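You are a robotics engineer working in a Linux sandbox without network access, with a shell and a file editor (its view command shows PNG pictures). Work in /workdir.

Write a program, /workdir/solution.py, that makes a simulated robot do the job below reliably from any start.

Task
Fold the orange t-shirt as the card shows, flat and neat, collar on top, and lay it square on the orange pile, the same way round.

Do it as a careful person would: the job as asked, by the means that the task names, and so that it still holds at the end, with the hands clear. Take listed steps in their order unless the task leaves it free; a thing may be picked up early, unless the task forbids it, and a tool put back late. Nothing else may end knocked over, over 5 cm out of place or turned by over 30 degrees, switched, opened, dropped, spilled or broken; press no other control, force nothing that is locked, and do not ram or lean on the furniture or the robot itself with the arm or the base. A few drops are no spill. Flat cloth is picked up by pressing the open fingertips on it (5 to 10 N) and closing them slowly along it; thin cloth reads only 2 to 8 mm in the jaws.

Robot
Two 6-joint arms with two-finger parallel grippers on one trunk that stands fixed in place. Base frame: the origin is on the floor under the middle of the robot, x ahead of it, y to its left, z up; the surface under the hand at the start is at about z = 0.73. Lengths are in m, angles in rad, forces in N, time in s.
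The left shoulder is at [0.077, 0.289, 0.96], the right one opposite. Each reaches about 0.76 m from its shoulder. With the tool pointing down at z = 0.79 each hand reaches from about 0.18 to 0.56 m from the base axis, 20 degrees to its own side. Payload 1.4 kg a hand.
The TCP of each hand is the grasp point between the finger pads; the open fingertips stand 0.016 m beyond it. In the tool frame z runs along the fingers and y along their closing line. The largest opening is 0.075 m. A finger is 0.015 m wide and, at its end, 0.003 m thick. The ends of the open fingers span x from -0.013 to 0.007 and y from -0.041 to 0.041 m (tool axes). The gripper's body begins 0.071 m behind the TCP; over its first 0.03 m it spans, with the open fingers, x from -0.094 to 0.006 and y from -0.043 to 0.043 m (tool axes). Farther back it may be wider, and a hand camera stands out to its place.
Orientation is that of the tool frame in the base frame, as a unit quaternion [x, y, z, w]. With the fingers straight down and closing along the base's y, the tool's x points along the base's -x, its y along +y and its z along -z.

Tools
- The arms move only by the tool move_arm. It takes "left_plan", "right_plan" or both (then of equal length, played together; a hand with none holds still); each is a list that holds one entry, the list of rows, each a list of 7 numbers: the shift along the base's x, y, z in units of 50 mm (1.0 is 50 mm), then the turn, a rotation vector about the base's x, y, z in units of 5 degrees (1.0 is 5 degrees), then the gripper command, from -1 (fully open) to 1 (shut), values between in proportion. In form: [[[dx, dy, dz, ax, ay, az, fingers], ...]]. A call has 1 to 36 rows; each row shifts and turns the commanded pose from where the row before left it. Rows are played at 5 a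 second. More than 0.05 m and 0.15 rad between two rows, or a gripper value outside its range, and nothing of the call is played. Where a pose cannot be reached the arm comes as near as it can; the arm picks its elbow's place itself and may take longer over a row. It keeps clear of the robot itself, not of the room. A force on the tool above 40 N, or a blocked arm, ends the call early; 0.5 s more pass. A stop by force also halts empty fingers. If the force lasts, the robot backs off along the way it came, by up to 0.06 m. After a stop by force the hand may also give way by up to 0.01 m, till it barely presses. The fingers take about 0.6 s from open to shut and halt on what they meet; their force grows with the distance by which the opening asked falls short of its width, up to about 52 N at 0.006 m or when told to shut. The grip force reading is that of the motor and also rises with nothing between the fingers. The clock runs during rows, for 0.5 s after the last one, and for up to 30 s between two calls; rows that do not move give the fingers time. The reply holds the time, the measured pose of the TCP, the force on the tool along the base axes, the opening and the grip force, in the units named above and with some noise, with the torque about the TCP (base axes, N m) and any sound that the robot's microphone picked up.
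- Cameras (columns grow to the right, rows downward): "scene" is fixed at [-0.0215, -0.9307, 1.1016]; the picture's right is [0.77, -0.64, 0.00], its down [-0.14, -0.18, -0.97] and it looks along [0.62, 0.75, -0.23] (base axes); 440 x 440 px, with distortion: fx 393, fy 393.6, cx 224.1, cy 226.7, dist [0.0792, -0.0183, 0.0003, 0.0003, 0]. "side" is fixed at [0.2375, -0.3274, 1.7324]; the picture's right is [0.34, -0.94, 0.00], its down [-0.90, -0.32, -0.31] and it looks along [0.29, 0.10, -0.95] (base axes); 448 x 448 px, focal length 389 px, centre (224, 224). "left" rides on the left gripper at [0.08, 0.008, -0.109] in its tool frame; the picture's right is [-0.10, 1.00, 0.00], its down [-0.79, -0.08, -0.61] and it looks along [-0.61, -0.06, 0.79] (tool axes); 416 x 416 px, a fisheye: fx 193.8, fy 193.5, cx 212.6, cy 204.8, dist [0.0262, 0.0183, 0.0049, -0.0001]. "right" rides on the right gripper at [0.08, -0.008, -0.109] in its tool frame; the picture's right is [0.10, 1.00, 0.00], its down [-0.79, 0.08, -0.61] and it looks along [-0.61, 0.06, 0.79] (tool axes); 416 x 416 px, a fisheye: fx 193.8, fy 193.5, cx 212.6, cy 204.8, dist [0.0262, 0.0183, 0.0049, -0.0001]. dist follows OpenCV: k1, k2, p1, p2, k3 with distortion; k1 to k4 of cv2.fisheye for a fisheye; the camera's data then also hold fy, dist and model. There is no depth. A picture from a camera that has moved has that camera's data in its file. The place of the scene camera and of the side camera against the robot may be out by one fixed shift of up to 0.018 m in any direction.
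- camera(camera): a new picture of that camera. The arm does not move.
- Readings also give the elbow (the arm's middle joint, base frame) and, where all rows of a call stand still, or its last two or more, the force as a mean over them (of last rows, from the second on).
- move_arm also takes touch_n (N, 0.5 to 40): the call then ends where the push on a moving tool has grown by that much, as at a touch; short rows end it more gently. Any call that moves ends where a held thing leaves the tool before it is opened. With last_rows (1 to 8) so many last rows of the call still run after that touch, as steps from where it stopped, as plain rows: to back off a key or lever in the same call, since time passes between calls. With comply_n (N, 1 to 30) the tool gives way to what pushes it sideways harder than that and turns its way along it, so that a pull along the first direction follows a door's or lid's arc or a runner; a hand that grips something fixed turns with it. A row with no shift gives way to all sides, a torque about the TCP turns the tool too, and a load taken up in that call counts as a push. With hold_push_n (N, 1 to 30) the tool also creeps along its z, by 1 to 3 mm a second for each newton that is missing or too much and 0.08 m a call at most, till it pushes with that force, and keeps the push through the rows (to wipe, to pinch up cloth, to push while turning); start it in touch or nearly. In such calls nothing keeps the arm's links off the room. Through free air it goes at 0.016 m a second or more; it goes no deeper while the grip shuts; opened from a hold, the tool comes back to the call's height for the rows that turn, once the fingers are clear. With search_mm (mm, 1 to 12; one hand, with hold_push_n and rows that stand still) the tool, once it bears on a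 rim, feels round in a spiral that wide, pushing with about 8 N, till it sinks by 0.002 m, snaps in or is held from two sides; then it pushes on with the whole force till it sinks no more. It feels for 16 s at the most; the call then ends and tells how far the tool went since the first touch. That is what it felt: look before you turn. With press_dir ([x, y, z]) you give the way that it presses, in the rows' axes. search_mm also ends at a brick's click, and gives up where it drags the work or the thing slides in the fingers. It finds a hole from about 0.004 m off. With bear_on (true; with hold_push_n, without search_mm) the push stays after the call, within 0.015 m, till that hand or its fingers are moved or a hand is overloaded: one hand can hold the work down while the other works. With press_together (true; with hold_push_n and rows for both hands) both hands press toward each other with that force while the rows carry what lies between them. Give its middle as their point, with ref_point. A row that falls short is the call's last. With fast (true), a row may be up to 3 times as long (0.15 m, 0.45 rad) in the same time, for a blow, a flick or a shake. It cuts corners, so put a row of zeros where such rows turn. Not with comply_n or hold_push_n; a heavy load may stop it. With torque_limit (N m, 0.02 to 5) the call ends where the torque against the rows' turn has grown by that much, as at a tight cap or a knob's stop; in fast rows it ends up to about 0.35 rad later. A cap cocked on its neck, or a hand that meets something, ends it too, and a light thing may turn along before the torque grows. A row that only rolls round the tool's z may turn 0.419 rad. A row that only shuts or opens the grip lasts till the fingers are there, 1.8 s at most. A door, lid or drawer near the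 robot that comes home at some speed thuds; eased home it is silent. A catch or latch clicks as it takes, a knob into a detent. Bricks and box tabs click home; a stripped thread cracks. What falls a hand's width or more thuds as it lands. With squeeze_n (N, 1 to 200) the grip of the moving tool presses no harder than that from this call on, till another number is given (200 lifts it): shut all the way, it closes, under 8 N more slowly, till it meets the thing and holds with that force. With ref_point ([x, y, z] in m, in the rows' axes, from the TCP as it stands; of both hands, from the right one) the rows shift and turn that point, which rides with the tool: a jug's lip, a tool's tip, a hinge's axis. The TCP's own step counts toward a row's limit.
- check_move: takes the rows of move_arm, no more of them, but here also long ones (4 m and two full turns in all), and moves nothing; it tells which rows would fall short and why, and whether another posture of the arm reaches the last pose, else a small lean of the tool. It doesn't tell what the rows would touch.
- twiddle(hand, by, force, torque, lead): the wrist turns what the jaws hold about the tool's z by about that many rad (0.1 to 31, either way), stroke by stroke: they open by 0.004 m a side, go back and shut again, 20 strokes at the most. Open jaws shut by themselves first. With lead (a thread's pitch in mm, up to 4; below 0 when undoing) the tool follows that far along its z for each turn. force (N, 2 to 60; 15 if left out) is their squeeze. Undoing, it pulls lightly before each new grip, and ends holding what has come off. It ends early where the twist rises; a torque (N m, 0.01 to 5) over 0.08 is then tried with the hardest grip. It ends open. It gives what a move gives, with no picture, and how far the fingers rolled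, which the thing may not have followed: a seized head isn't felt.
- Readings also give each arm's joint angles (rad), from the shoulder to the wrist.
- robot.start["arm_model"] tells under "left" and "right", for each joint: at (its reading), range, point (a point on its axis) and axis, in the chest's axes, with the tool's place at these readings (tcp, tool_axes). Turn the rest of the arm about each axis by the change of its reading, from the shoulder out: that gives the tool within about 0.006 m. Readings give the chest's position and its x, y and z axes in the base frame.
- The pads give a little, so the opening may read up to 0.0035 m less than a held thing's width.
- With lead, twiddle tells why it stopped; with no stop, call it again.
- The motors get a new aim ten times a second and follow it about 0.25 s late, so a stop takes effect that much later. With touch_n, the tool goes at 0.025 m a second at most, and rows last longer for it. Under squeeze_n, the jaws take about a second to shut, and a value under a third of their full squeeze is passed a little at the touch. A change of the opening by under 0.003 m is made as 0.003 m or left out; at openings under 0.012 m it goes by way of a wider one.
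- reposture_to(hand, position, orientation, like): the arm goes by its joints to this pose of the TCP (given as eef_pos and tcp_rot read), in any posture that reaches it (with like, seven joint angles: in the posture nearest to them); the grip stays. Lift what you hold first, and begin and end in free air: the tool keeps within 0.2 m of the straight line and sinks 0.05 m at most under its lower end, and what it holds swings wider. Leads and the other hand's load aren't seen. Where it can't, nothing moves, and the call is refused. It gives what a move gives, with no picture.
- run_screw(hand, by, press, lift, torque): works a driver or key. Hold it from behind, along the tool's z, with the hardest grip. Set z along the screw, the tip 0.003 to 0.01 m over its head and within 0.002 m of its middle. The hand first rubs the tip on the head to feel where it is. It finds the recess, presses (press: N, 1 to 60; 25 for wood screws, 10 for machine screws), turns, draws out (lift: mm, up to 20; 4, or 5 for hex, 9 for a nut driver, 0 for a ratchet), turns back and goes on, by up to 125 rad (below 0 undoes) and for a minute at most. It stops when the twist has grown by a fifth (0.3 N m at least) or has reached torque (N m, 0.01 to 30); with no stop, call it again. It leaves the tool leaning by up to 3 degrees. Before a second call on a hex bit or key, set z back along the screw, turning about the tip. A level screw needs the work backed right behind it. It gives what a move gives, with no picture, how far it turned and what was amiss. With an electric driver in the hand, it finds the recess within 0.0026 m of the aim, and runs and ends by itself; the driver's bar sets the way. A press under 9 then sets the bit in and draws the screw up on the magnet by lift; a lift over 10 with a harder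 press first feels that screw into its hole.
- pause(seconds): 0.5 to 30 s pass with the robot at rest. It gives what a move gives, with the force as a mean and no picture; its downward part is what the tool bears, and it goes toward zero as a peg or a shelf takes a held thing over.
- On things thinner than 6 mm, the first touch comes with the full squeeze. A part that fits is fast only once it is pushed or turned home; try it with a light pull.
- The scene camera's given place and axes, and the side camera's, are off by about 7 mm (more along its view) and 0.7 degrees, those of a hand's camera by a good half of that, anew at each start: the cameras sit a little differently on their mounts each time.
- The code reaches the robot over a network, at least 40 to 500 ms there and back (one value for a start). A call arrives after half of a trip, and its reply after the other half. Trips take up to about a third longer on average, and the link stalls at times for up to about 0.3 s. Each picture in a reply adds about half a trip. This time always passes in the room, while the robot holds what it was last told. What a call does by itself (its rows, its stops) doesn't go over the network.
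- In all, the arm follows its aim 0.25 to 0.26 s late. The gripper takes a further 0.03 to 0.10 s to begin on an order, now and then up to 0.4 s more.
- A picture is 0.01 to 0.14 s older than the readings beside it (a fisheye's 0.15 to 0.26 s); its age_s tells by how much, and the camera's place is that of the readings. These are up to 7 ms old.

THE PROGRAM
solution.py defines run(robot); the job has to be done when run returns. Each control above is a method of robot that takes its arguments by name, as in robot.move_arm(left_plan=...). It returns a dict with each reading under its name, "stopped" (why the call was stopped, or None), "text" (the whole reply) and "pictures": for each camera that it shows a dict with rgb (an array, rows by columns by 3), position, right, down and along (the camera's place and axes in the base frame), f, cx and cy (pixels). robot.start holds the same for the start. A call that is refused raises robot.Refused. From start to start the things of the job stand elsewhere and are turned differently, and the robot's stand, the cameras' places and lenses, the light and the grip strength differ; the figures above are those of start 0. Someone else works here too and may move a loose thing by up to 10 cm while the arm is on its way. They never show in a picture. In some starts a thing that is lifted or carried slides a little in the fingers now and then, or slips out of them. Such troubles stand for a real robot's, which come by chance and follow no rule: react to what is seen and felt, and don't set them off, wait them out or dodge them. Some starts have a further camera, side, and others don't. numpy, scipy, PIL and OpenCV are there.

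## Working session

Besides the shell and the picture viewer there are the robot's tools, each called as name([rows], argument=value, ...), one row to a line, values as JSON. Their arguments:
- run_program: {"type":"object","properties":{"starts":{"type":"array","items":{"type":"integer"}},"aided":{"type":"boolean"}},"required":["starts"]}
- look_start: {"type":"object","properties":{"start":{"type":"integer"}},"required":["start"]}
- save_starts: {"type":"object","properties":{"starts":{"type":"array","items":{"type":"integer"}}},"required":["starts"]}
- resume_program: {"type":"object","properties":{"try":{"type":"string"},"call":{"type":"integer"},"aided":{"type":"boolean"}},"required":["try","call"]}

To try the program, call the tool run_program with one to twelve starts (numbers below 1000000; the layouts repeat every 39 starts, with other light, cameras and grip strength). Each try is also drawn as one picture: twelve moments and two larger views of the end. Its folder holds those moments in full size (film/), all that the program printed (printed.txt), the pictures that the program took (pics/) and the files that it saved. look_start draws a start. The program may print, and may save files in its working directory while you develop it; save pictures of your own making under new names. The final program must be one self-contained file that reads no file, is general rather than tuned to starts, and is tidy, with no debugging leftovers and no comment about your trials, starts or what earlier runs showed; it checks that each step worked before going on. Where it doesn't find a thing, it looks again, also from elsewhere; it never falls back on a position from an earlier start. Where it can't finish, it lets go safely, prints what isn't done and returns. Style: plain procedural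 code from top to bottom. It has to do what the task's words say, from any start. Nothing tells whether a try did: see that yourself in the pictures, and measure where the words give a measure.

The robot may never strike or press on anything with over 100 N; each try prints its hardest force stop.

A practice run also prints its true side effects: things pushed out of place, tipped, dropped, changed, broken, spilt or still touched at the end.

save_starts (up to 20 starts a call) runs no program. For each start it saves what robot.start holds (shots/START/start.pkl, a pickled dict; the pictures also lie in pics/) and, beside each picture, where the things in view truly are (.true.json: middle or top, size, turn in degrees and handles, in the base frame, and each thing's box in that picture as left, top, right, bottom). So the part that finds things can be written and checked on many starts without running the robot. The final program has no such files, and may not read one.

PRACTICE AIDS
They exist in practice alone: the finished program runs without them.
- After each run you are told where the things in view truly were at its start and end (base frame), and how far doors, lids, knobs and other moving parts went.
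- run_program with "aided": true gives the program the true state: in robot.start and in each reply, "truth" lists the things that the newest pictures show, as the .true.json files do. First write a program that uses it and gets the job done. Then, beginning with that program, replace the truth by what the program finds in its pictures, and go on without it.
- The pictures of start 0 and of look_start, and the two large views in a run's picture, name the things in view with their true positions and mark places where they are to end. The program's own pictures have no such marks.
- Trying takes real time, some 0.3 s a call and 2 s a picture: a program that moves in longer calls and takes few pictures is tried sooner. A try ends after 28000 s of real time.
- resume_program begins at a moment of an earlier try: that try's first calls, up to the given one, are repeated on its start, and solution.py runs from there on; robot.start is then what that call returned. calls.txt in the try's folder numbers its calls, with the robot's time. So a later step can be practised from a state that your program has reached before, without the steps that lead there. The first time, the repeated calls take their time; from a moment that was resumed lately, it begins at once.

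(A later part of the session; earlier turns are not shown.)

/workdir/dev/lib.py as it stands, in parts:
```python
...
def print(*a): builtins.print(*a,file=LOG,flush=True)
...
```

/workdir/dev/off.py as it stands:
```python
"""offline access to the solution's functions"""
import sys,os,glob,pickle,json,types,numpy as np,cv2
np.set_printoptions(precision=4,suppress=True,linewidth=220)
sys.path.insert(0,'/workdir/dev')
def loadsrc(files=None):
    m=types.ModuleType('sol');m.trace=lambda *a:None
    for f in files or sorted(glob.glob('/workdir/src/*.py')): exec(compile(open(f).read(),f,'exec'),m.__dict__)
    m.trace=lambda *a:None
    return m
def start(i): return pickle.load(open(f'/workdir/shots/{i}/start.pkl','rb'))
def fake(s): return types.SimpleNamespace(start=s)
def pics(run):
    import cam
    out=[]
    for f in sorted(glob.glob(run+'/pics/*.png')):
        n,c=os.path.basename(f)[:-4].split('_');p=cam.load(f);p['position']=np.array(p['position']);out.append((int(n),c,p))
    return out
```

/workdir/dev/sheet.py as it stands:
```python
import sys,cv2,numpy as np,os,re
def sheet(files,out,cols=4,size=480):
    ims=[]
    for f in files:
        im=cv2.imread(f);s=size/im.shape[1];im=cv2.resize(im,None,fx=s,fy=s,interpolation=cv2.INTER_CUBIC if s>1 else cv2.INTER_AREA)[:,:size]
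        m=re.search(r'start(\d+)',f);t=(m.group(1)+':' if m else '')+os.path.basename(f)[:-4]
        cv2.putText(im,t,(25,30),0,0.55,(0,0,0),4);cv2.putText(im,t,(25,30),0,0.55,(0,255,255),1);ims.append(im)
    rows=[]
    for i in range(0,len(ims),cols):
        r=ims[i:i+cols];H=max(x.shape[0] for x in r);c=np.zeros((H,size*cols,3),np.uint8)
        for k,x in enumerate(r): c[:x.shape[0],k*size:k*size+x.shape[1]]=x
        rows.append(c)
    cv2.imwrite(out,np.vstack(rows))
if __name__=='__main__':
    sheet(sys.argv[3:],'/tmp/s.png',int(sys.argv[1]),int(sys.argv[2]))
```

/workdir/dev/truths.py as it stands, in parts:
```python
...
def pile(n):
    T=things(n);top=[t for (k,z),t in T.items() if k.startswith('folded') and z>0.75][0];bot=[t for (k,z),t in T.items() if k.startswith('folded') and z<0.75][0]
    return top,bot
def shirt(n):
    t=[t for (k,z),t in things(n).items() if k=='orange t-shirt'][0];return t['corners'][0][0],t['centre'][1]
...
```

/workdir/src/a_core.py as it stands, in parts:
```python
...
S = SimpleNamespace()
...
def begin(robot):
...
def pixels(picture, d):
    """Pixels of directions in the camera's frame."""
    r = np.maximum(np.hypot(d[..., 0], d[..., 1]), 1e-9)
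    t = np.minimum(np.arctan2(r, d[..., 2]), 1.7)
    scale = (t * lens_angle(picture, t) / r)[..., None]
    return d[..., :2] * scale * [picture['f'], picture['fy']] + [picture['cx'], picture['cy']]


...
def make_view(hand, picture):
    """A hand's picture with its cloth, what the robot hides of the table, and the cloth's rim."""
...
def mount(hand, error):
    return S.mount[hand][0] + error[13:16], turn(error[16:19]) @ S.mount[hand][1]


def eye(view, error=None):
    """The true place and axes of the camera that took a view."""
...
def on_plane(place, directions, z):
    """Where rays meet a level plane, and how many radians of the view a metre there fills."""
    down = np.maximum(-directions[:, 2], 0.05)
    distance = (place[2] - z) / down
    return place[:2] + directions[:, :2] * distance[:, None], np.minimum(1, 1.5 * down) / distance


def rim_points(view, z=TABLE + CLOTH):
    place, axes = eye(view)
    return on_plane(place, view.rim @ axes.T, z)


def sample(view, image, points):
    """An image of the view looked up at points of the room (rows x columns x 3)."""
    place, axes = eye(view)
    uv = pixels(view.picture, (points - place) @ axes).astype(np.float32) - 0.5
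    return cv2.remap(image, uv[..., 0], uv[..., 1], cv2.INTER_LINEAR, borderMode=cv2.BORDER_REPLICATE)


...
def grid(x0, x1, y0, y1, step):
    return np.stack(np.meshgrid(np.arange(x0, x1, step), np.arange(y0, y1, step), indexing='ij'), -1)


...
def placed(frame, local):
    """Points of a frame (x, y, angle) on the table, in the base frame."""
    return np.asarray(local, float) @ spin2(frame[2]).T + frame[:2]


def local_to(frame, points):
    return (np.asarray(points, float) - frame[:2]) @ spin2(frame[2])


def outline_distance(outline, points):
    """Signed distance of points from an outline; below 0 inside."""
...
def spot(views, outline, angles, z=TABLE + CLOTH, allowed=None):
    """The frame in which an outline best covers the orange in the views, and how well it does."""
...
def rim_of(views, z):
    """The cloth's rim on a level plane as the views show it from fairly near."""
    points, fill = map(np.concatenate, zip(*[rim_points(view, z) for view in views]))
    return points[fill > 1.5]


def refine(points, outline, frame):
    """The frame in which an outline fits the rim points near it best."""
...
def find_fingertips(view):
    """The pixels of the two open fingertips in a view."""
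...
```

View /tmp/s.png

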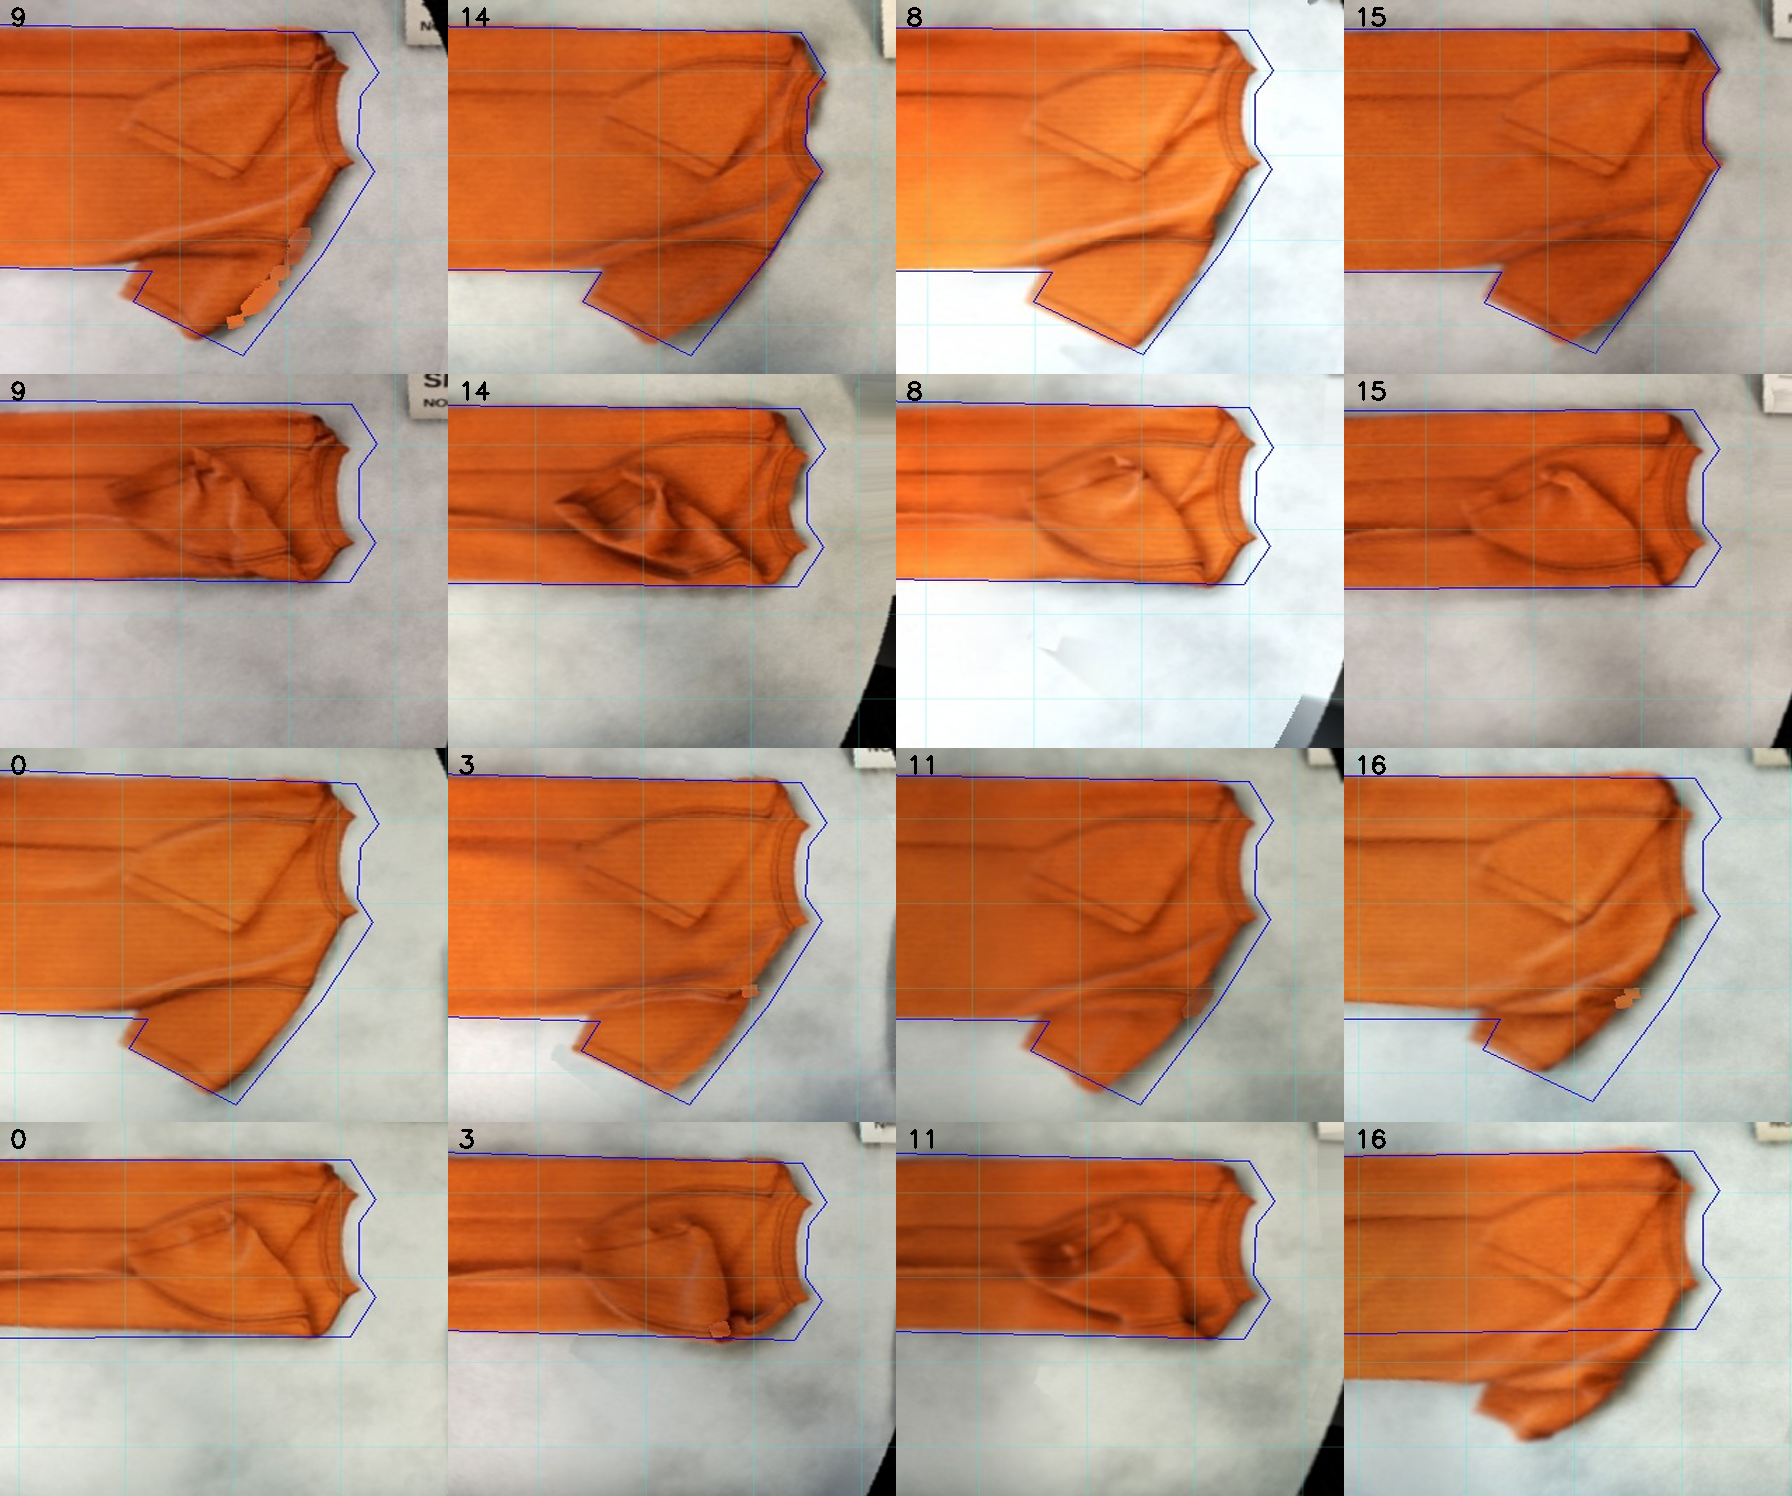

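```bash
cd /workdir && cat > dev/pilefit.py <<'E'
import off,truths,re,numpy as np,cv2
m=off.loadsrc();S=m.S
def setup(run,n):
    m.begin(off.fake(off.start(n)))
    L=[l for l in open(run+'/log.txt') if l.startswith('survey')][0];A=re.findall(r'\[([^\]]*)\]',L)
    S.error={h:np.array(A[k].split(),float) for h,k in(('left',2),('right',3))}
if __name__=='__main__':
  tiles=[]
  for z in (0.75,0.76,0.77):
    im=np.full((640,640,3),255,np.uint8)
    for n in (9,12,14,8,15,19,0,10,3,11,1,16):
        run=f'/workdir/runs/010_start{n}';setup(run,n)
        P=[p for k,c,p in off.pics(run) if c=='right'][8:10]
        t,_=truths.pile(n);f=np.r_[t['centre'][:2],np.radians(t['yaw']+90)]
        for p,col in zip(P,((255,0,0),(0,0,255))):
            q=m.local_to(f,m.rim_of([m.make_view('right',p)],z))
            for a,b in q: cv2.circle(im,(int(320-b*2000),int(320-a*2000)),1,col,-1)
    for g in (-.1,0,.1): cv2.line(im,(int(320+g*2000),0),(int(320+g*2000),640),(0,160,0));cv2.line(im,(0,int(320+g*2000)),(640,int(320+g*2000)),(0,160,0))
    cv2.rectangle(im,(320-215,320-244),(320+215,320+244),(0,0,0));tiles.append(im)
  cv2.imwrite('/tmp/s.png',np.hstack(tiles))
E
cd dev && python3 pilefit.py
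```

```text
(no output)
```

View /tmp/s.png

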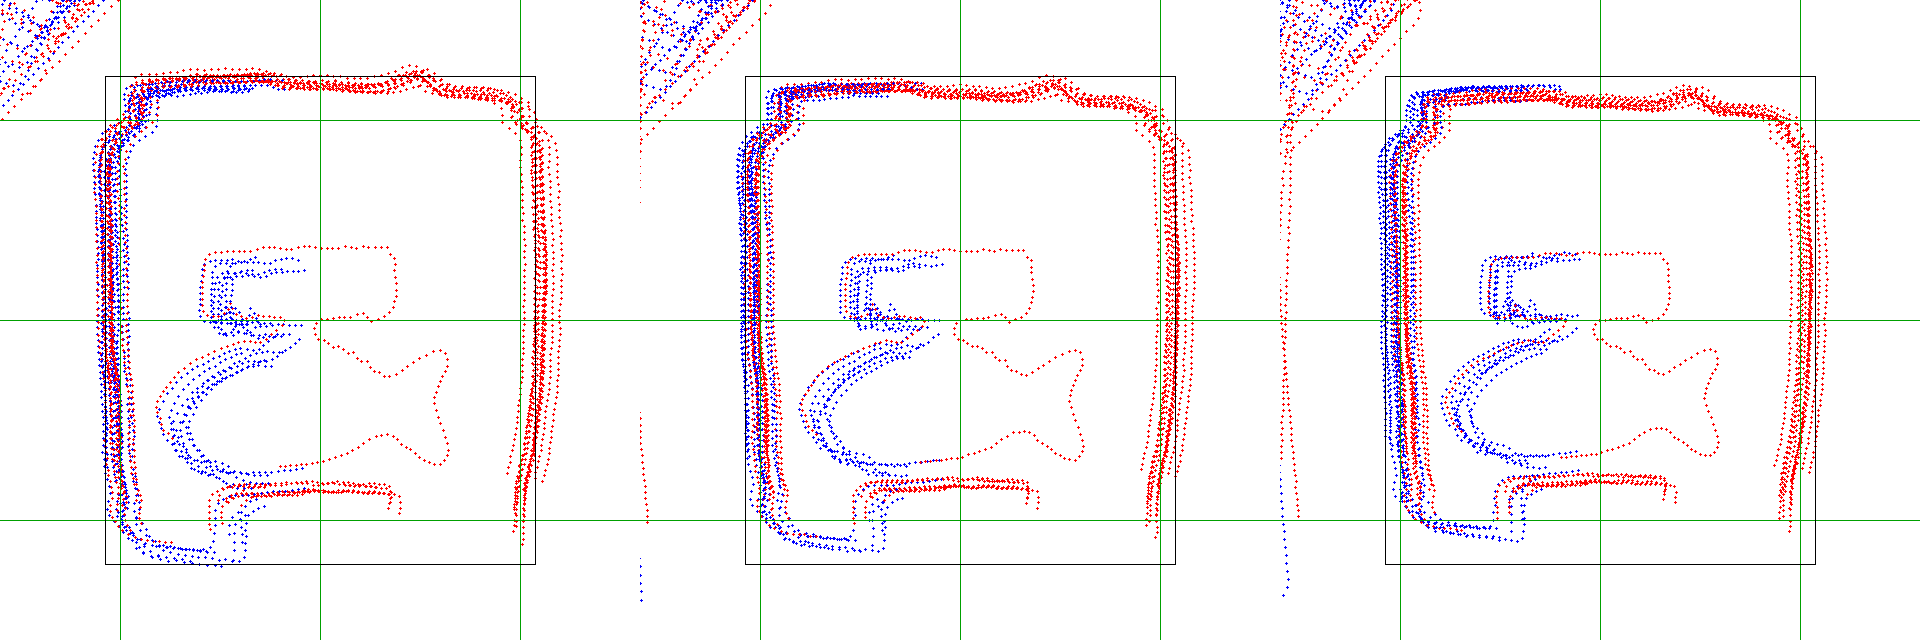

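```bash
cd /workdir && grep -h "^survey" runs/010_start{0,1,3,8,9,10,11,12,14,15,16,19}/log.txt | cut -c1-150; grep -h "^SEE turned" runs/010_start{0,1,3,8,9,10,11,12,14,15,16,19}/log.txt; head -12 runs/010_start16/log.txt | cut -c1-220; python3 dev/sheet.py 6 330 runs/010_start{9,12,14,8,15,19,0,10,3,11,1,16}/v02_turned.jpg
```

```text
survey [ 0.2233 -0.0565  0.0035] 0.60534245 [1.1 0.5 0.9 0.4 0.4 0.8 0.7 0.6 1.1 1.1 0.4 0.5 0.5 0.7 0.8 0.7] [-0.0086 -0.0562  0.0598  0.0263 -0.0214
survey [ 0.1722 -0.0459 -0.0065] 0.7137028 [0.6 0.6 0.7 0.6 0.8 0.7 0.4 0.8 1.1 1.3 0.6 0.6 0.8 0.7 0.9 0.8] [-0.0134 -0.0322  0.0486 -0.0065  0.0021 
survey [0.2225 0.1052 0.0044] 0.6178777 [0.5 1.1 0.4 1.2 1.  0.8 0.8 0.9 1.2 1.3 0.4 0.8 0.6 0.6 0.8 0.6] [-0.     -0.0222  0.02   -0.0585 -0.0015  0.
survey [ 0.2229  0.0478 -0.0043] 0.6905608 [0.6 0.8 1.3 0.6 0.5 0.4 0.9 0.5 1.2 1.  0.4 0.6 0.8 0.7 1.1 0.9] [-0.0109 -0.0334  0.0252  0.0197  0.0305 
survey [ 0.171   0.0014 -0.002 ] 0.71279556 [1.  0.9 1.1 0.9 0.7 0.6 0.6 0.6 1.2 1.1 0.4 0.6 0.7 0.6 1.  0.7] [-0.0113 -0.0377  0.0423  0.0044  0.007 
survey [ 0.2211 -0.0994  0.0089] 0.74340516 [1.  0.5 1.1 0.5 0.5 0.9 0.7 0.8 1.2 1.1 0.5 0.6 0.6 0.7 0.8 0.8] [-0.0084 -0.0335  0.0415  0.0035 -0.0273
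survey [0.2221 0.096  0.003 ] 0.7013221 [0.7 1.  0.5 0.7 1.1 0.5 0.9 0.5 1.4 0.9 0.5 0.5 0.5 0.6 0.8 0.7] [-0.0132 -0.0178  0.0217  0.0522 -0.0148  0.
survey [ 0.1707 -0.0014 -0.0052] 0.725427 [0.8 0.9 0.9 0.9 0.5 0.7 0.6 0.6 1.2 1.2 0.7 0.4 0.7 0.7 0.8 0.7] [-0.0099 -0.0435  0.0441  0.0289  0.0192  
survey [ 0.173  -0.0009 -0.0051] 0.6649038 [0.9 0.7 1.3 0.8 0.7 1.  0.3 0.4 1.5 1.4 0.7 0.8 0.5 0.6 1.  0.9] [-0.0121 -0.0473  0.0472 -0.0466  0.0028 
survey [ 0.1704 -0.0014  0.0019] 0.7206122 [0.6 0.6 0.9 0.9 0.6 0.8 0.4 0.4 1.4 1.2 0.5 0.4 0.6 0.7 0.9 0.9] [-0.0154 -0.0441  0.0477 -0.0113 -0.0401 
survey [ 0.2227 -0.0568 -0.008 ] 0.61946577 [0.9 0.6 0.7 0.4 0.4 0.8 0.9 0.9 1.1 1.3 0.3 0.5 0.6 0.7 0.6 0.7] [ 0.0075 -0.0331  0.0422  0.1349  0.0221
survey [ 0.1711 -0.0016 -0.0082] 0.6829555 [1.3 1.1 1.3 0.9 0.8 0.8 0.4 0.5 1.3 1.3 0.4 0.4 0.8 0.6 1.  0.8] [-0.0106 -0.0327  0.0333  0.037   0.0325 
SEE turned guess [ 0.46    0.2735 -1.5708] found [ 0.436   0.2764 -1.487 ] cover 0.83
SEE turned guess [ 0.41    0.2441 -1.5708] found [ 0.3938  0.2531 -1.4928] cover 0.83
SEE turned guess [ 0.46    0.4352 -1.5708] found [ 0.4352  0.434  -1.485 ] cover 0.84
SEE turned guess [ 0.46    0.3778 -1.5708] found [ 0.4396  0.3756 -1.4957] cover 0.79
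SEE turned guess [ 0.46    0.3314 -1.5708] found [ 0.4395  0.3349 -1.4938] cover 0.85
SEE turned guess [ 0.41    0.1906 -1.5708] found [ 0.3896  0.202  -1.479 ] cover 0.81
SEE turned guess [ 0.46    0.426  -1.5708] found [ 0.4343  0.4256 -1.4802] cover 0.83
SEE turned guess [ 0.41    0.2886 -1.5708] found [ 0.3961  0.2974 -1.4946] cover 0.83
SEE turned guess [ 0.46    0.3291 -1.5708] found [ 0.447   0.3249 -1.5323] cover 0.84
SEE turned guess [ 0.46    0.3286 -1.5708] found [ 0.4398  0.3306 -1.5   ] cover 0.84
SEE turned guess [ 0.46    0.2732 -1.5708] found [ 0.3984  0.2836 -1.3921] cover 0.80
SEE turned guess [ 0.41    0.2884 -1.5708] found [ 0.3948  0.2984 -1.4856] cover 0.83
  t=2.0 w=1 l [0.3604 0.1712 0.9888] err[ 0  1 -1] F[-4  1 -2] w0.0750 r [ 0.361  -0.1691  0.988 ] err[ 1  1 -2] F[-4 -1 -2] w0.0750 
  t=5.8 w=6 l [0.307  0.0615 0.8389] err[-3  1 -1] F[-1  1  1] w0.0750 r [ 0.3089 -0.1811  0.8366] err[-1 -1 -3] F[0 0 1] w0.0750 
  t=9.6 w=11 l [0.4318 0.0999 0.8608] err[2 0 1] F[-2  1 -1] w0.0750 r [ 0.4311 -0.2198  0.8592] err[ 1  0 -1] F[-5  0 -1] w0.0750 
  t=13.9 w=17 l [0.5597 0.1116 1.048 ] err[ 0  2 -2] F[-2  0 -3] w0.0750 r [ 0.5596 -0.2306  1.0464] err[ 0 -1 -4] F[ 0  1 -2] w0.0750 
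  t=17.6 w=22 l [0.5808 0.0685 0.8583] err[ 1 -1 -2] F[-7  3 -1] w0.0750 r [ 0.5787 -0.1878  0.8581] err[-1  2 -2] F[-4 -2  0] w0.0750 
  t=21.5 w=28 l [0.4622 0.178  0.8808] err[ 2 -2  1] F[-1 -1 -2] w0.0750 r [ 0.462  -0.299   0.8832] err[2 1 3] F[-3  0  0] w0.0750 
  t=25.5 w=34 l [0.31   0.1097 0.8687] err[ 0  0 -1] F[ 4 -4  0] w0.0750 r [ 0.31   -0.2306  0.8698] err[ 0 -1  0] F[3 1 0] w0.0750 
  t=28.8 w=40 l [0.4196 0.1325 0.9708] err[0 2 1] F[-6  2 -2] w0.0750 r [ 0.4184 -0.2512  0.969 ] err[-2 -1 -1] F[-5  1 -3] w0.0750 
survey [ 0.2227 -0.0568 -0.008 ] 0.61946577 [0.9 0.6 0.7 0.4 0.4 0.8 0.9 0.9 1.1 1.3 0.3 0.5 0.6 0.7 0.6 0.7] [ 0.0075 -0.0331  0.0422  0.1349  0.0221 -0.0096  0.0015 -0.0029  0.0146  0.0151  0.0026  0.0089  0.0017 -0.00
pile0 [ 0.37   -0.43   -0.0698] 0.56880367
  t=36.8 w=52 r [ 0.4499 -0.43    0.9297] err[0 0 0] F[-5  2 -2] w0.0750 
  t=41.7 w=57 r [ 0.3903 -0.3506  0.9288] err[ 0 -1 -1] F[4 0 2] w0.0750 
```

View /tmp/s.png

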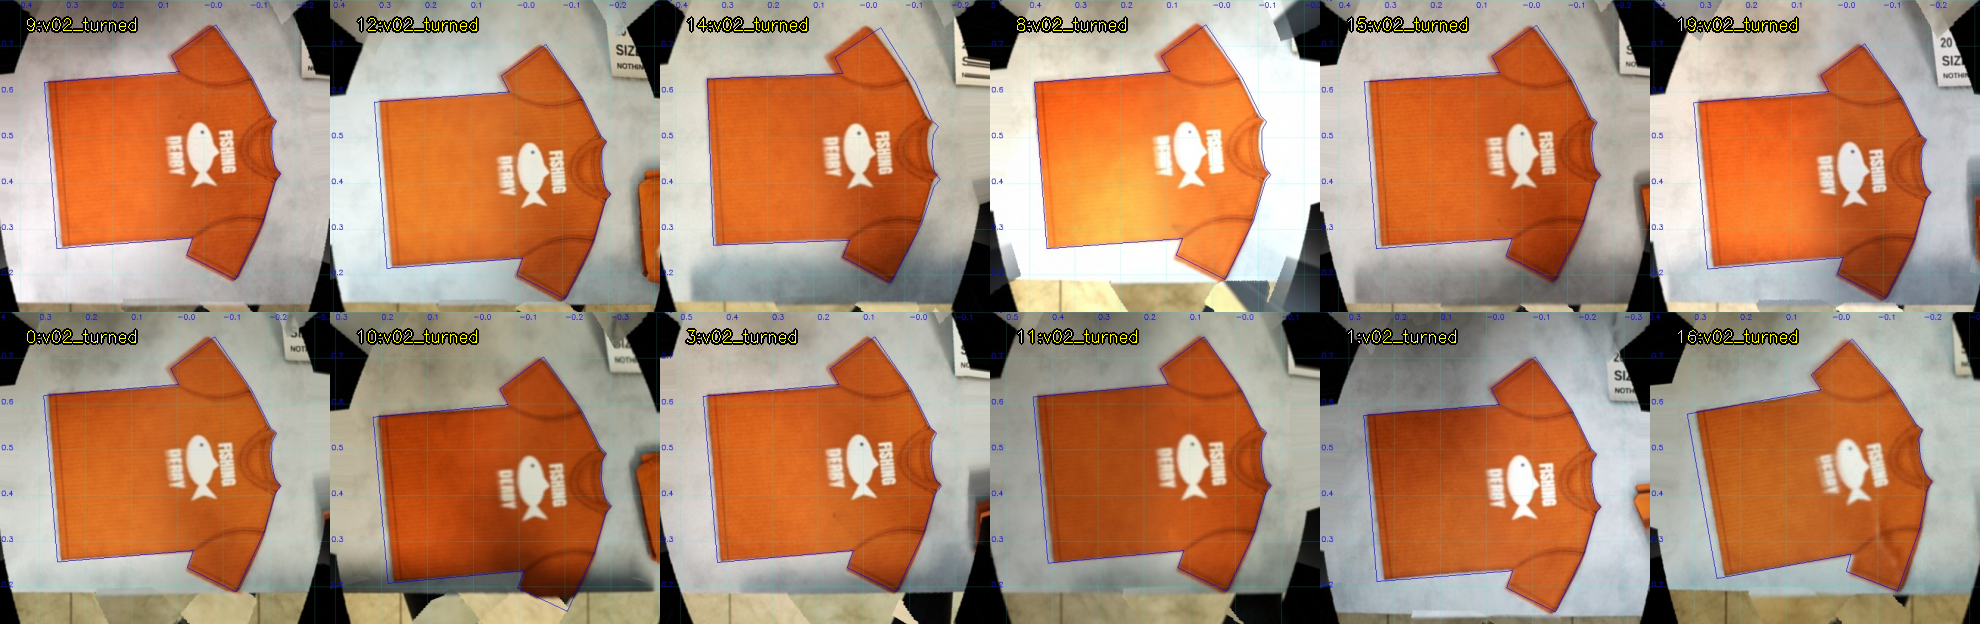

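```bash
cd /workdir/dev && cat > ghost.py <<'E'
import off,numpy as np,cv2
from pilefit import m,S,setup
rows=[]
for n in (9,12,14,8,15,19,0,10,3,11,1,16):
    run=f'/workdir/runs/010_start{n}';setup(run,n);P=off.pics(run)
    out=[]
    for kl,kr in((8,8),(9,11)):
        V=[m.make_view(h,[p for k,c,p in P if c==h and k>=0][i]) for h,i in(('left',kl),('right',kr))]
        f,_=m.spot(V,m.OUTLINE,np.radians(np.arange(-180,180,6)));f=m.refine(m.rim_of(V,0.733),m.OUTLINE,f)
        g=m.grid(0.2,0.44,-0.12,0.12,0.001);xy=m.placed(f,g.reshape(-1,2)).reshape(g.shape);pts=np.concatenate([xy,np.full(g.shape[:2]+(1,),0.733)],-1)
        I=[m.sample(v,v.picture['rgb'],pts) for v in V];H=[m.sample(v,v.hidden.astype(np.float32),pts) for v in V]
        ok=cv2.erode(((H[0]<.1)&(H[1]<.1)).astype(np.uint8),np.ones((15,15)))
        A,B=[(i[...,2]/(i[...,0]+5.)).astype(np.float32) for i in I]
        best=max((np.corrcoef(A[ok>0],np.roll(B,(a,b),(0,1))[ok>0])[0,1],a,b) for a in range(-22,23) for b in range(-10,11)) if ok.sum()>200 else None
        out.append((np.round(best,2).tolist() if best else None,int(ok.sum())))
    print(n,'survey pose: corr,du,dv',out[0],' turned:',out[1])
    rows.append(np.vstack(I))
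cv2.imwrite('/tmp/s.png',np.hstack(rows[:8])[:,:,::-1])
E
python3 ghost.py
```

```text
9 survey pose: corr,du,dv ([0.98, -1.0, -8.0], 44794)  turned: ([0.98, 9.0, -1.0], 49654)
12 survey pose: corr,du,dv ([0.98, -1.0, -9.0], 47417)  turned: ([0.96, 10.0, 0.0], 51666)
14 survey pose: corr,du,dv ([0.99, -1.0, -10.0], 50346)  turned: ([0.97, 9.0, 0.0], 57005)
8 survey pose: corr,du,dv ([0.98, -1.0, -10.0], 48488)  turned: ([0.95, 13.0, -1.0], 57029)
15 survey pose: corr,du,dv ([0.99, 0.0, -9.0], 44964)  turned: ([0.99, 9.0, 0.0], 55628)
19 survey pose: corr,du,dv ([0.99, -1.0, -8.0], 48349)  turned: ([0.97, 7.0, -2.0], 52609)
0 survey pose: corr,du,dv ([0.98, -1.0, -9.0], 47727)  turned: ([0.98, 9.0, 0.0], 54636)
10 survey pose: corr,du,dv ([0.99, -2.0, -9.0], 49803)  turned: ([0.99, 6.0, 0.0], 53323)
3 survey pose: corr,du,dv ([0.99, -1.0, -7.0], 45865)  turned: ([0.98, 9.0, -3.0], 54294)
11 survey pose: corr,du,dv ([0.99, 0.0, -9.0], 48763)  turned: ([0.97, 11.0, 0.0], 54789)
1 survey pose: corr,du,dv ([0.98, -1.0, -10.0], 43282)  turned: ([0.97, 8.0, 0.0], 52684)
16 survey pose: corr,du,dv ([0.97, -1.0, -10.0], 39761)  turned: ([0.98, 11.0, 1.0], 54507)
```

View /tmp/s.png

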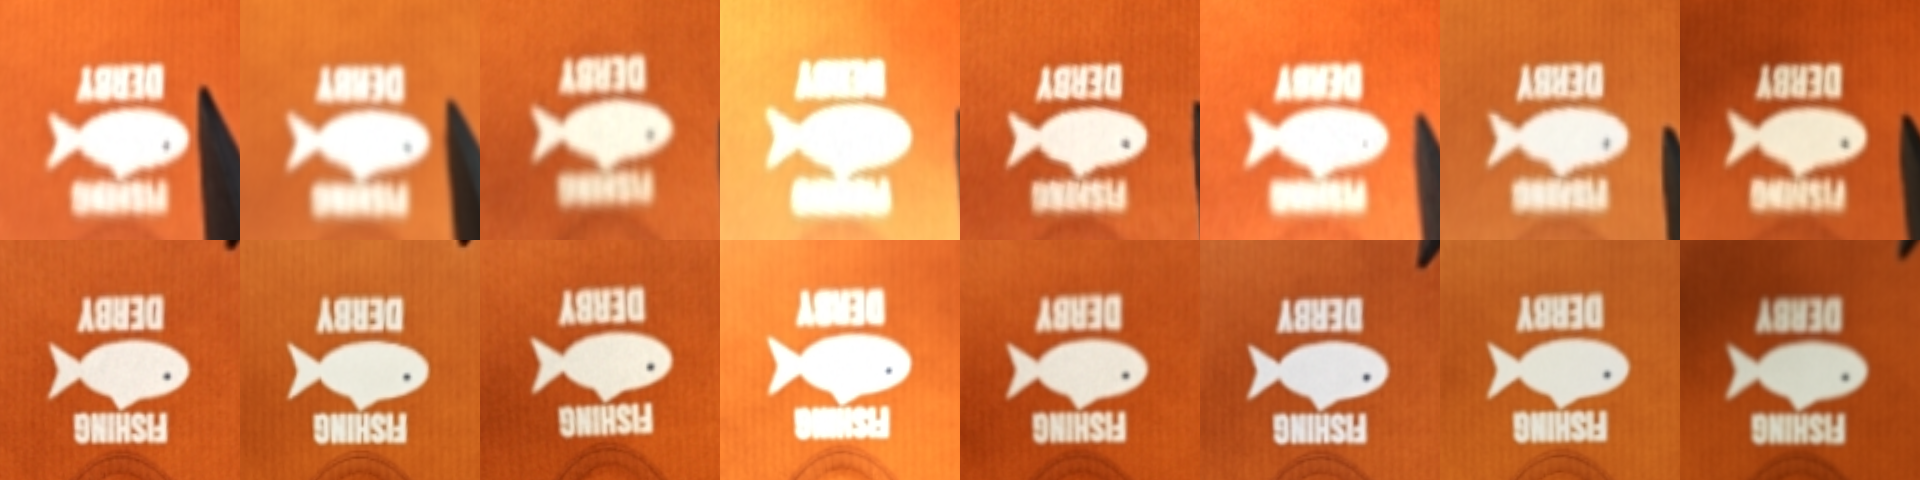

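```bash
cd /workdir/dev && cat > refit.py <<'E'
import off,numpy as np,cv2,truths,pickle,sys
from pilefit import m,S,setup
H0=np.array(m.HALF+[(0.484,0)])
def outline(s):
    H=H0+s[:18].reshape(9,2)*0.002;H[8,1]=0
    return np.vstack([H,H[:8][::-1]*[1,-1]])
D=[]
for n in (9,12,14,8,15,19,0,10,3,11,1,16):
    run=f'/workdir/runs/010_start{n}';setup(run,n);P=off.pics(run)
    L=[p for k,c,p in P if c=='left'];R=[p for k,c,p in P if c=='right']
    V=[m.make_view('left',p) for p in L[1:9]]+[m.make_view('right',p) for p in R[1:9]];W=[m.make_view('left',L[9]),m.make_view('right',R[11])]
    F=[]
    for U in (V,W):
        f,_=m.spot(U,m.OUTLINE,np.radians(np.arange(-180,180,6)));F.append(m.refine(m.rim_of(U,0.733),m.OUTLINE,f))
    items=[]
    for k,U in enumerate((V,W)):
        for v in U:
            pts,fill=m.rim_points(v);d=m.outline_distance(m.OUTLINE,m.local_to(F[k],pts));w=np.minimum(0.3*fill,1.5)
            ok=(abs(d)<0.015)&(w>0.35);items.append((v,k,v.rim[ok][::2],w[ok][::2],fill[ok][::2]))
    tips={h:np.median([m.find_fingertips(v) for v in V if v.hand==h],0) for h in m.HANDS}
    x=np.r_[np.zeros(6),np.concatenate([(S.error[h]-m.ERROR_MEAN)/m.ERROR_SPREAD for h in m.HANDS]),0]
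    D.append(dict(n=n,items=items,F=F,tips=tips,x=x,mount=dict(S.mount),lens={v.hand:v.picture for v in V}))
def res(d,x,s,raw=False):
    S.mount=d['mount'];E=dict(zip(m.HANDS,m.ERROR_MEAN+x[6:44].reshape(2,19)*m.ERROR_SPREAD));O=outline(s);out=[]
    for v,k,rim,w,fill in d['items']:
        place,axes=m.eye(v,E[v.hand]);pts,_=m.on_plane(place,rim@axes.T,0.733)
        e=m.outline_distance(O,m.local_to(d['F'][k]+0.02*x[3*k:3*k+3],pts))-(s[18]+0.3*x[44])*0.002/fill
        out.append(e*w)
    if raw: return out
    e=np.concatenate(out);out=[np.sign(e)*np.sqrt(np.log1p((e/0.002)**2))*0.5,x[6:]]
    for h,er in E.items():
        place,axes=m.mount(h,er);out.append((m.pixels(d['lens'][h],(m.OPEN_TIPS-place)@axes)-d['tips'][h]).ravel()/0.5)
    return np.concatenate(out)
def solve(free,its=6):
    s=np.zeros(19)
    for it in range(its):
        A=np.eye(19)*0.05;b=-0.05*s;keep=[];cost=0
        for d in D:
            r=res(d,d['x'],s);cost+=r@r
            Jx=np.array([(res(d,d['x']+1e-3*e,s)-r)/1e-3 for e in np.eye(45)]).T
            Js=np.array([(res(d,d['x'],s+1e-3*e)-r)/1e-3*f for e,f in zip(np.eye(19),free)]).T
            Hi=np.linalg.inv(Jx.T@Jx+1e-3*np.eye(45));C=Js.T@Jx
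            A+=Js.T@Js-C@Hi@C.T;b+=-Js.T@r+C@Hi@Jx.T@r;keep.append((Hi,C,Jx.T@r))
        ds=np.linalg.solve(A,b);s+=ds
        for d,(Hi,C,g) in zip(D,keep): d['x']=d['x']-Hi@(g+C.T@ds)
    print('cost',cost,'px bias',s[18]*0.002*194);print(np.round(outline(s)[:9],4).tolist())
    for d in D:
        print(d['n'],np.round((d['F'][0]+0.02*d['x'][:3]-np.r_[truths.shirt(d['n']),0])*1e3,1),np.round([np.median(abs(e))*1e3 for e in res(d,d['x'],s,True)][-4:],1),round(d['x'][44],1))
    X=np.array([m.ERROR_MEAN+d['x'][6:44].reshape(2,19)*m.ERROR_SPREAD for d in D]);print('mean L',X[:,0].mean(0),'\nmean R',X[:,1].mean(0),'\nstd',X.std(0).mean(0))
    return s
solve(np.zeros(19),4);solve(np.ones(19),8)
E
time python3 refit.py
```

```text
cost 2413.6002364938213 px bias 0.0
[[0.0, 0.182], [0.297, 0.182], [0.281, 0.218], [0.383, 0.279], [0.455, 0.155], [0.487, 0.072], [0.5, 0.058], [0.488, 0.04], [0.484, 0.0]]
9 [-2.3  5.1 -1.8] [0.5 0.8 2.1 1.3] 0.3
12 [-2.8  2.6 -5.5] [0.7 0.7 2.4 1.4] -0.3
14 [-0.9  2.7 -4.8] [0.7 0.8 2.3 2. ] -0.3
8 [-0.8  1.5 -3.5] [0.8 0.6 1.2 2.4] -0.9
15 [-3.   2.2  1.8] [0.6 0.9 2.6 1.8] -0.0
19 [-2.3  2.6 -8.5] [0.6 0.8 2.7 1.5] -0.1
0 [-0.4 -3.4  4.1] [0.7 0.6 1.7 1.3] -0.3
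10 [-3.   3.8  8.9] [0.6 0.8 1.7 1.3] -0.3
3 [-1.1  8.8  4.6] [0.5 0.6 1.6 1.4] -0.1
11 [-1.7  0.4  3.4] [0.7 0.5 0.8 1. ] -0.6
1 [-1.5  7.9 -6.5] [0.6 0.8 1.8 1.3] -0.6
16 [-0.7 -3.1 -7.6] [0.7 0.7 1.2 1.5] -0.7
mean L [-0.0083 -0.0325  0.0352  0.0193 -0.0002  0.0029  0.0013 -0.0031  0.0124  0.0192  0.0005  0.0059  0.0021  0.0003  0.0007 -0.0002 -0.0017 -0.0026 -0.0011] 
mean R [ 0.0069 -0.0351  0.0346 -0.0051 -0.0019  0.0135  0.0015 -0.0028  0.0116  0.0198  0.0007  0.0014  0.0016  0.0023 -0.0005 -0.0005  0.0028 -0.003   0.0005] 
std [0.0061 0.0106 0.0097 0.0437 0.0225 0.0368 0.0004 0.0006 0.0015 0.0024 0.001  0.003  0.0011 0.0035 0.002  0.0046 0.0037 0.0031 0.0021]
cost 1691.317383986642 px bias -0.4995384296580775
[[-0.0033, 0.1828], [0.2932, 0.1834], [0.2777, 0.2218], [0.3804, 0.2862], [0.449, 0.169], [0.4867, 0.0702], [0.4982, 0.059], [0.4866, 0.0367], [0.4817, 0.0]]
9 [ 0.3  4.3 -2.4] [0.5 0.5 1.9 0.8] 0.7
12 [ 0.1  1.7 -5.3] [0.4 0.5 2.  1. ] -0.1
14 [ 2.   1.3 -3.4] [0.3 0.5 2.2 1.3] -0.1
8 [ 2.4  0.4 -1.8] [0.6 0.3 1.1 0.9] -0.7
15 [-0.5  0.9  2.8] [0.4 0.5 2.3 1.2] 0.3
19 [ 0.5  1.3 -7.4] [0.5 0.5 2.6 1.1] 0.1
0 [ 2.8 -3.4  2.3] [0.4 0.3 1.7 0.9] 0.1
10 [1.2 3.4 6.3] [0.3 0.4 1.4 0.8] 0.4
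3 [1.7 7.9 7.5] [0.3 0.3 1.9 1. ] 0.4
11 [ 1.4 -1.5  4.7] [0.5 0.3 0.6 0.6] -0.2
1 [ 0.9  7.1 -7.7] [0.4 0.4 2.  0.7] -0.4
16 [ 2.3 -3.9 -9.6] [0.4 0.5 1.  1.1] -0.4
mean L [ 0.001  -0.0306  0.0405  0.0171 -0.0004  0.0062  0.0011 -0.0038  0.0131  0.0188  0.0005  0.0057  0.0027  0.0003  0.0007 -0.0005 -0.0015 -0.0016 -0.0007] 
mean R [-0.002  -0.0334  0.0403 -0.0077 -0.0003  0.0104  0.0013 -0.0035  0.0125  0.019   0.0003 -0.0001  0.0023  0.0022 -0.0006 -0.0007  0.0022 -0.0017  0.0001] 
std [0.0063 0.009  0.0098 0.0436 0.0227 0.0369 0.0003 0.0007 0.0015 0.0029 0.0009 0.003  0.0011 0.0035 0.002  0.0046 0.0037 0.0032 0.0022]
real	0m32.656s
user	0m46.916s
sys	0m0.593s
```

```bash
cd /workdir/dev && sed -i 's/^solve(np.zeros(19),4);solve(np.ones(19),8)/s=solve(np.ones(19),8)/' refit.py && cat >> refit.py <<'E'
import matplotlib;matplotlib.use('Agg');import matplotlib.pyplot as plt
fig,ax=plt.subplots(2,5,figsize=(20,8))
for d in D:
    S.mount=d['mount'];x=d['x'];E=dict(zip(m.HANDS,m.ERROR_MEAN+x[6:44].reshape(2,19)*m.ERROR_SPREAD));R=res(d,x,s,True)
    for i,((v,k,rim,w,fill),e) in enumerate(zip(d['items'],R)):
        place,axes=m.eye(v,E[v.hand]);pts,_=m.on_plane(place,rim@axes.T,0.733);q=m.local_to(d['F'][k]+0.02*x[3*k:3*k+3],pts)
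        a=ax.flat[i%8 if i<16 else i-8];a.scatter(-q[:,1],q[:,0],c=e/w*1e3,vmin=-5,vmax=5,cmap='coolwarm',s=4);a.set_aspect('equal')
plt.tight_layout();plt.savefig('/tmp/s.png',dpi=80)
E
python3 refit.py | head -2
```

```text
cost 1691.3492900673507 px bias -0.4994784635006493
[[-0.0033, 0.1828], [0.2932, 0.1834], [0.2777, 0.2218], [0.3804, 0.2862], [0.449, 0.169], [0.4867, 0.0702], [0.4982, 0.059], [0.4866, 0.0367], [0.4817, 0.0]]Traceback (most recent call last):
  File "/workdir/dev/refit.py", line 52, in <module>
    import matplotlib;matplotlib.use('Agg');import matplotlib.pyplot as plt
    ^^^^^^^^^^^^^^^^^
ModuleNotFoundError: No module named 'matplotlib'
```

View /tmp/s.png

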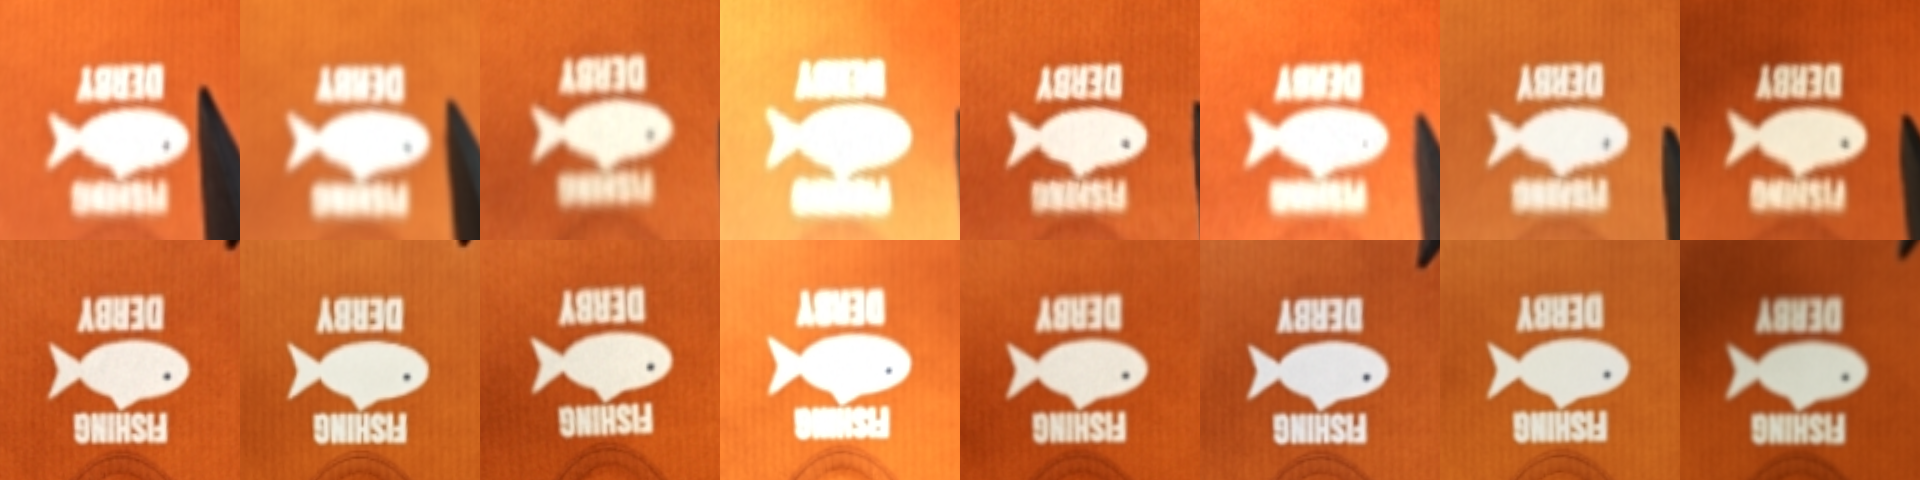

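```bash
cd /workdir/dev && python3 - <<'E'
s=open('refit.py').read();s=s[:s.index('import matplotlib')]
s+='''
T=[np.full((360,380,3),200,np.uint8) for _ in range(10)]
for d in D:
    S.mount=d['mount'];x=d['x'];E=dict(zip(m.HANDS,m.ERROR_MEAN+x[6:44].reshape(2,19)*m.ERROR_SPREAD));R=res(d,x,s,True)
    for i,((v,k,rim,w,fill),e) in enumerate(zip(d['items'],R)):
        place,axes=m.eye(v,E[v.hand]);pts,_=m.on_plane(place,rim@axes.T,0.733);q=m.local_to(d['F'][k]+0.02*x[3*k:3*k+3],pts)
        for (a,b),c in zip(q,np.clip(e/w/0.006,-1,1)): cv2.circle(T[i%8 if i<16 else i-8],(int(190-b*600),int(335-a*600)),2,(255*(1-max(c,0)),255*(1-abs(c)),255*(1-max(-c,0))),-1)
cv2.imwrite('/tmp/s.png',np.vstack([np.hstack(T[:5]),np.hstack(T[5:])]))
'''
open('refit.py','w').write(s)
E
python3 refit.py | head -1
```

```text
cost 1691.3492900673507 px bias -0.4994784635006493
```

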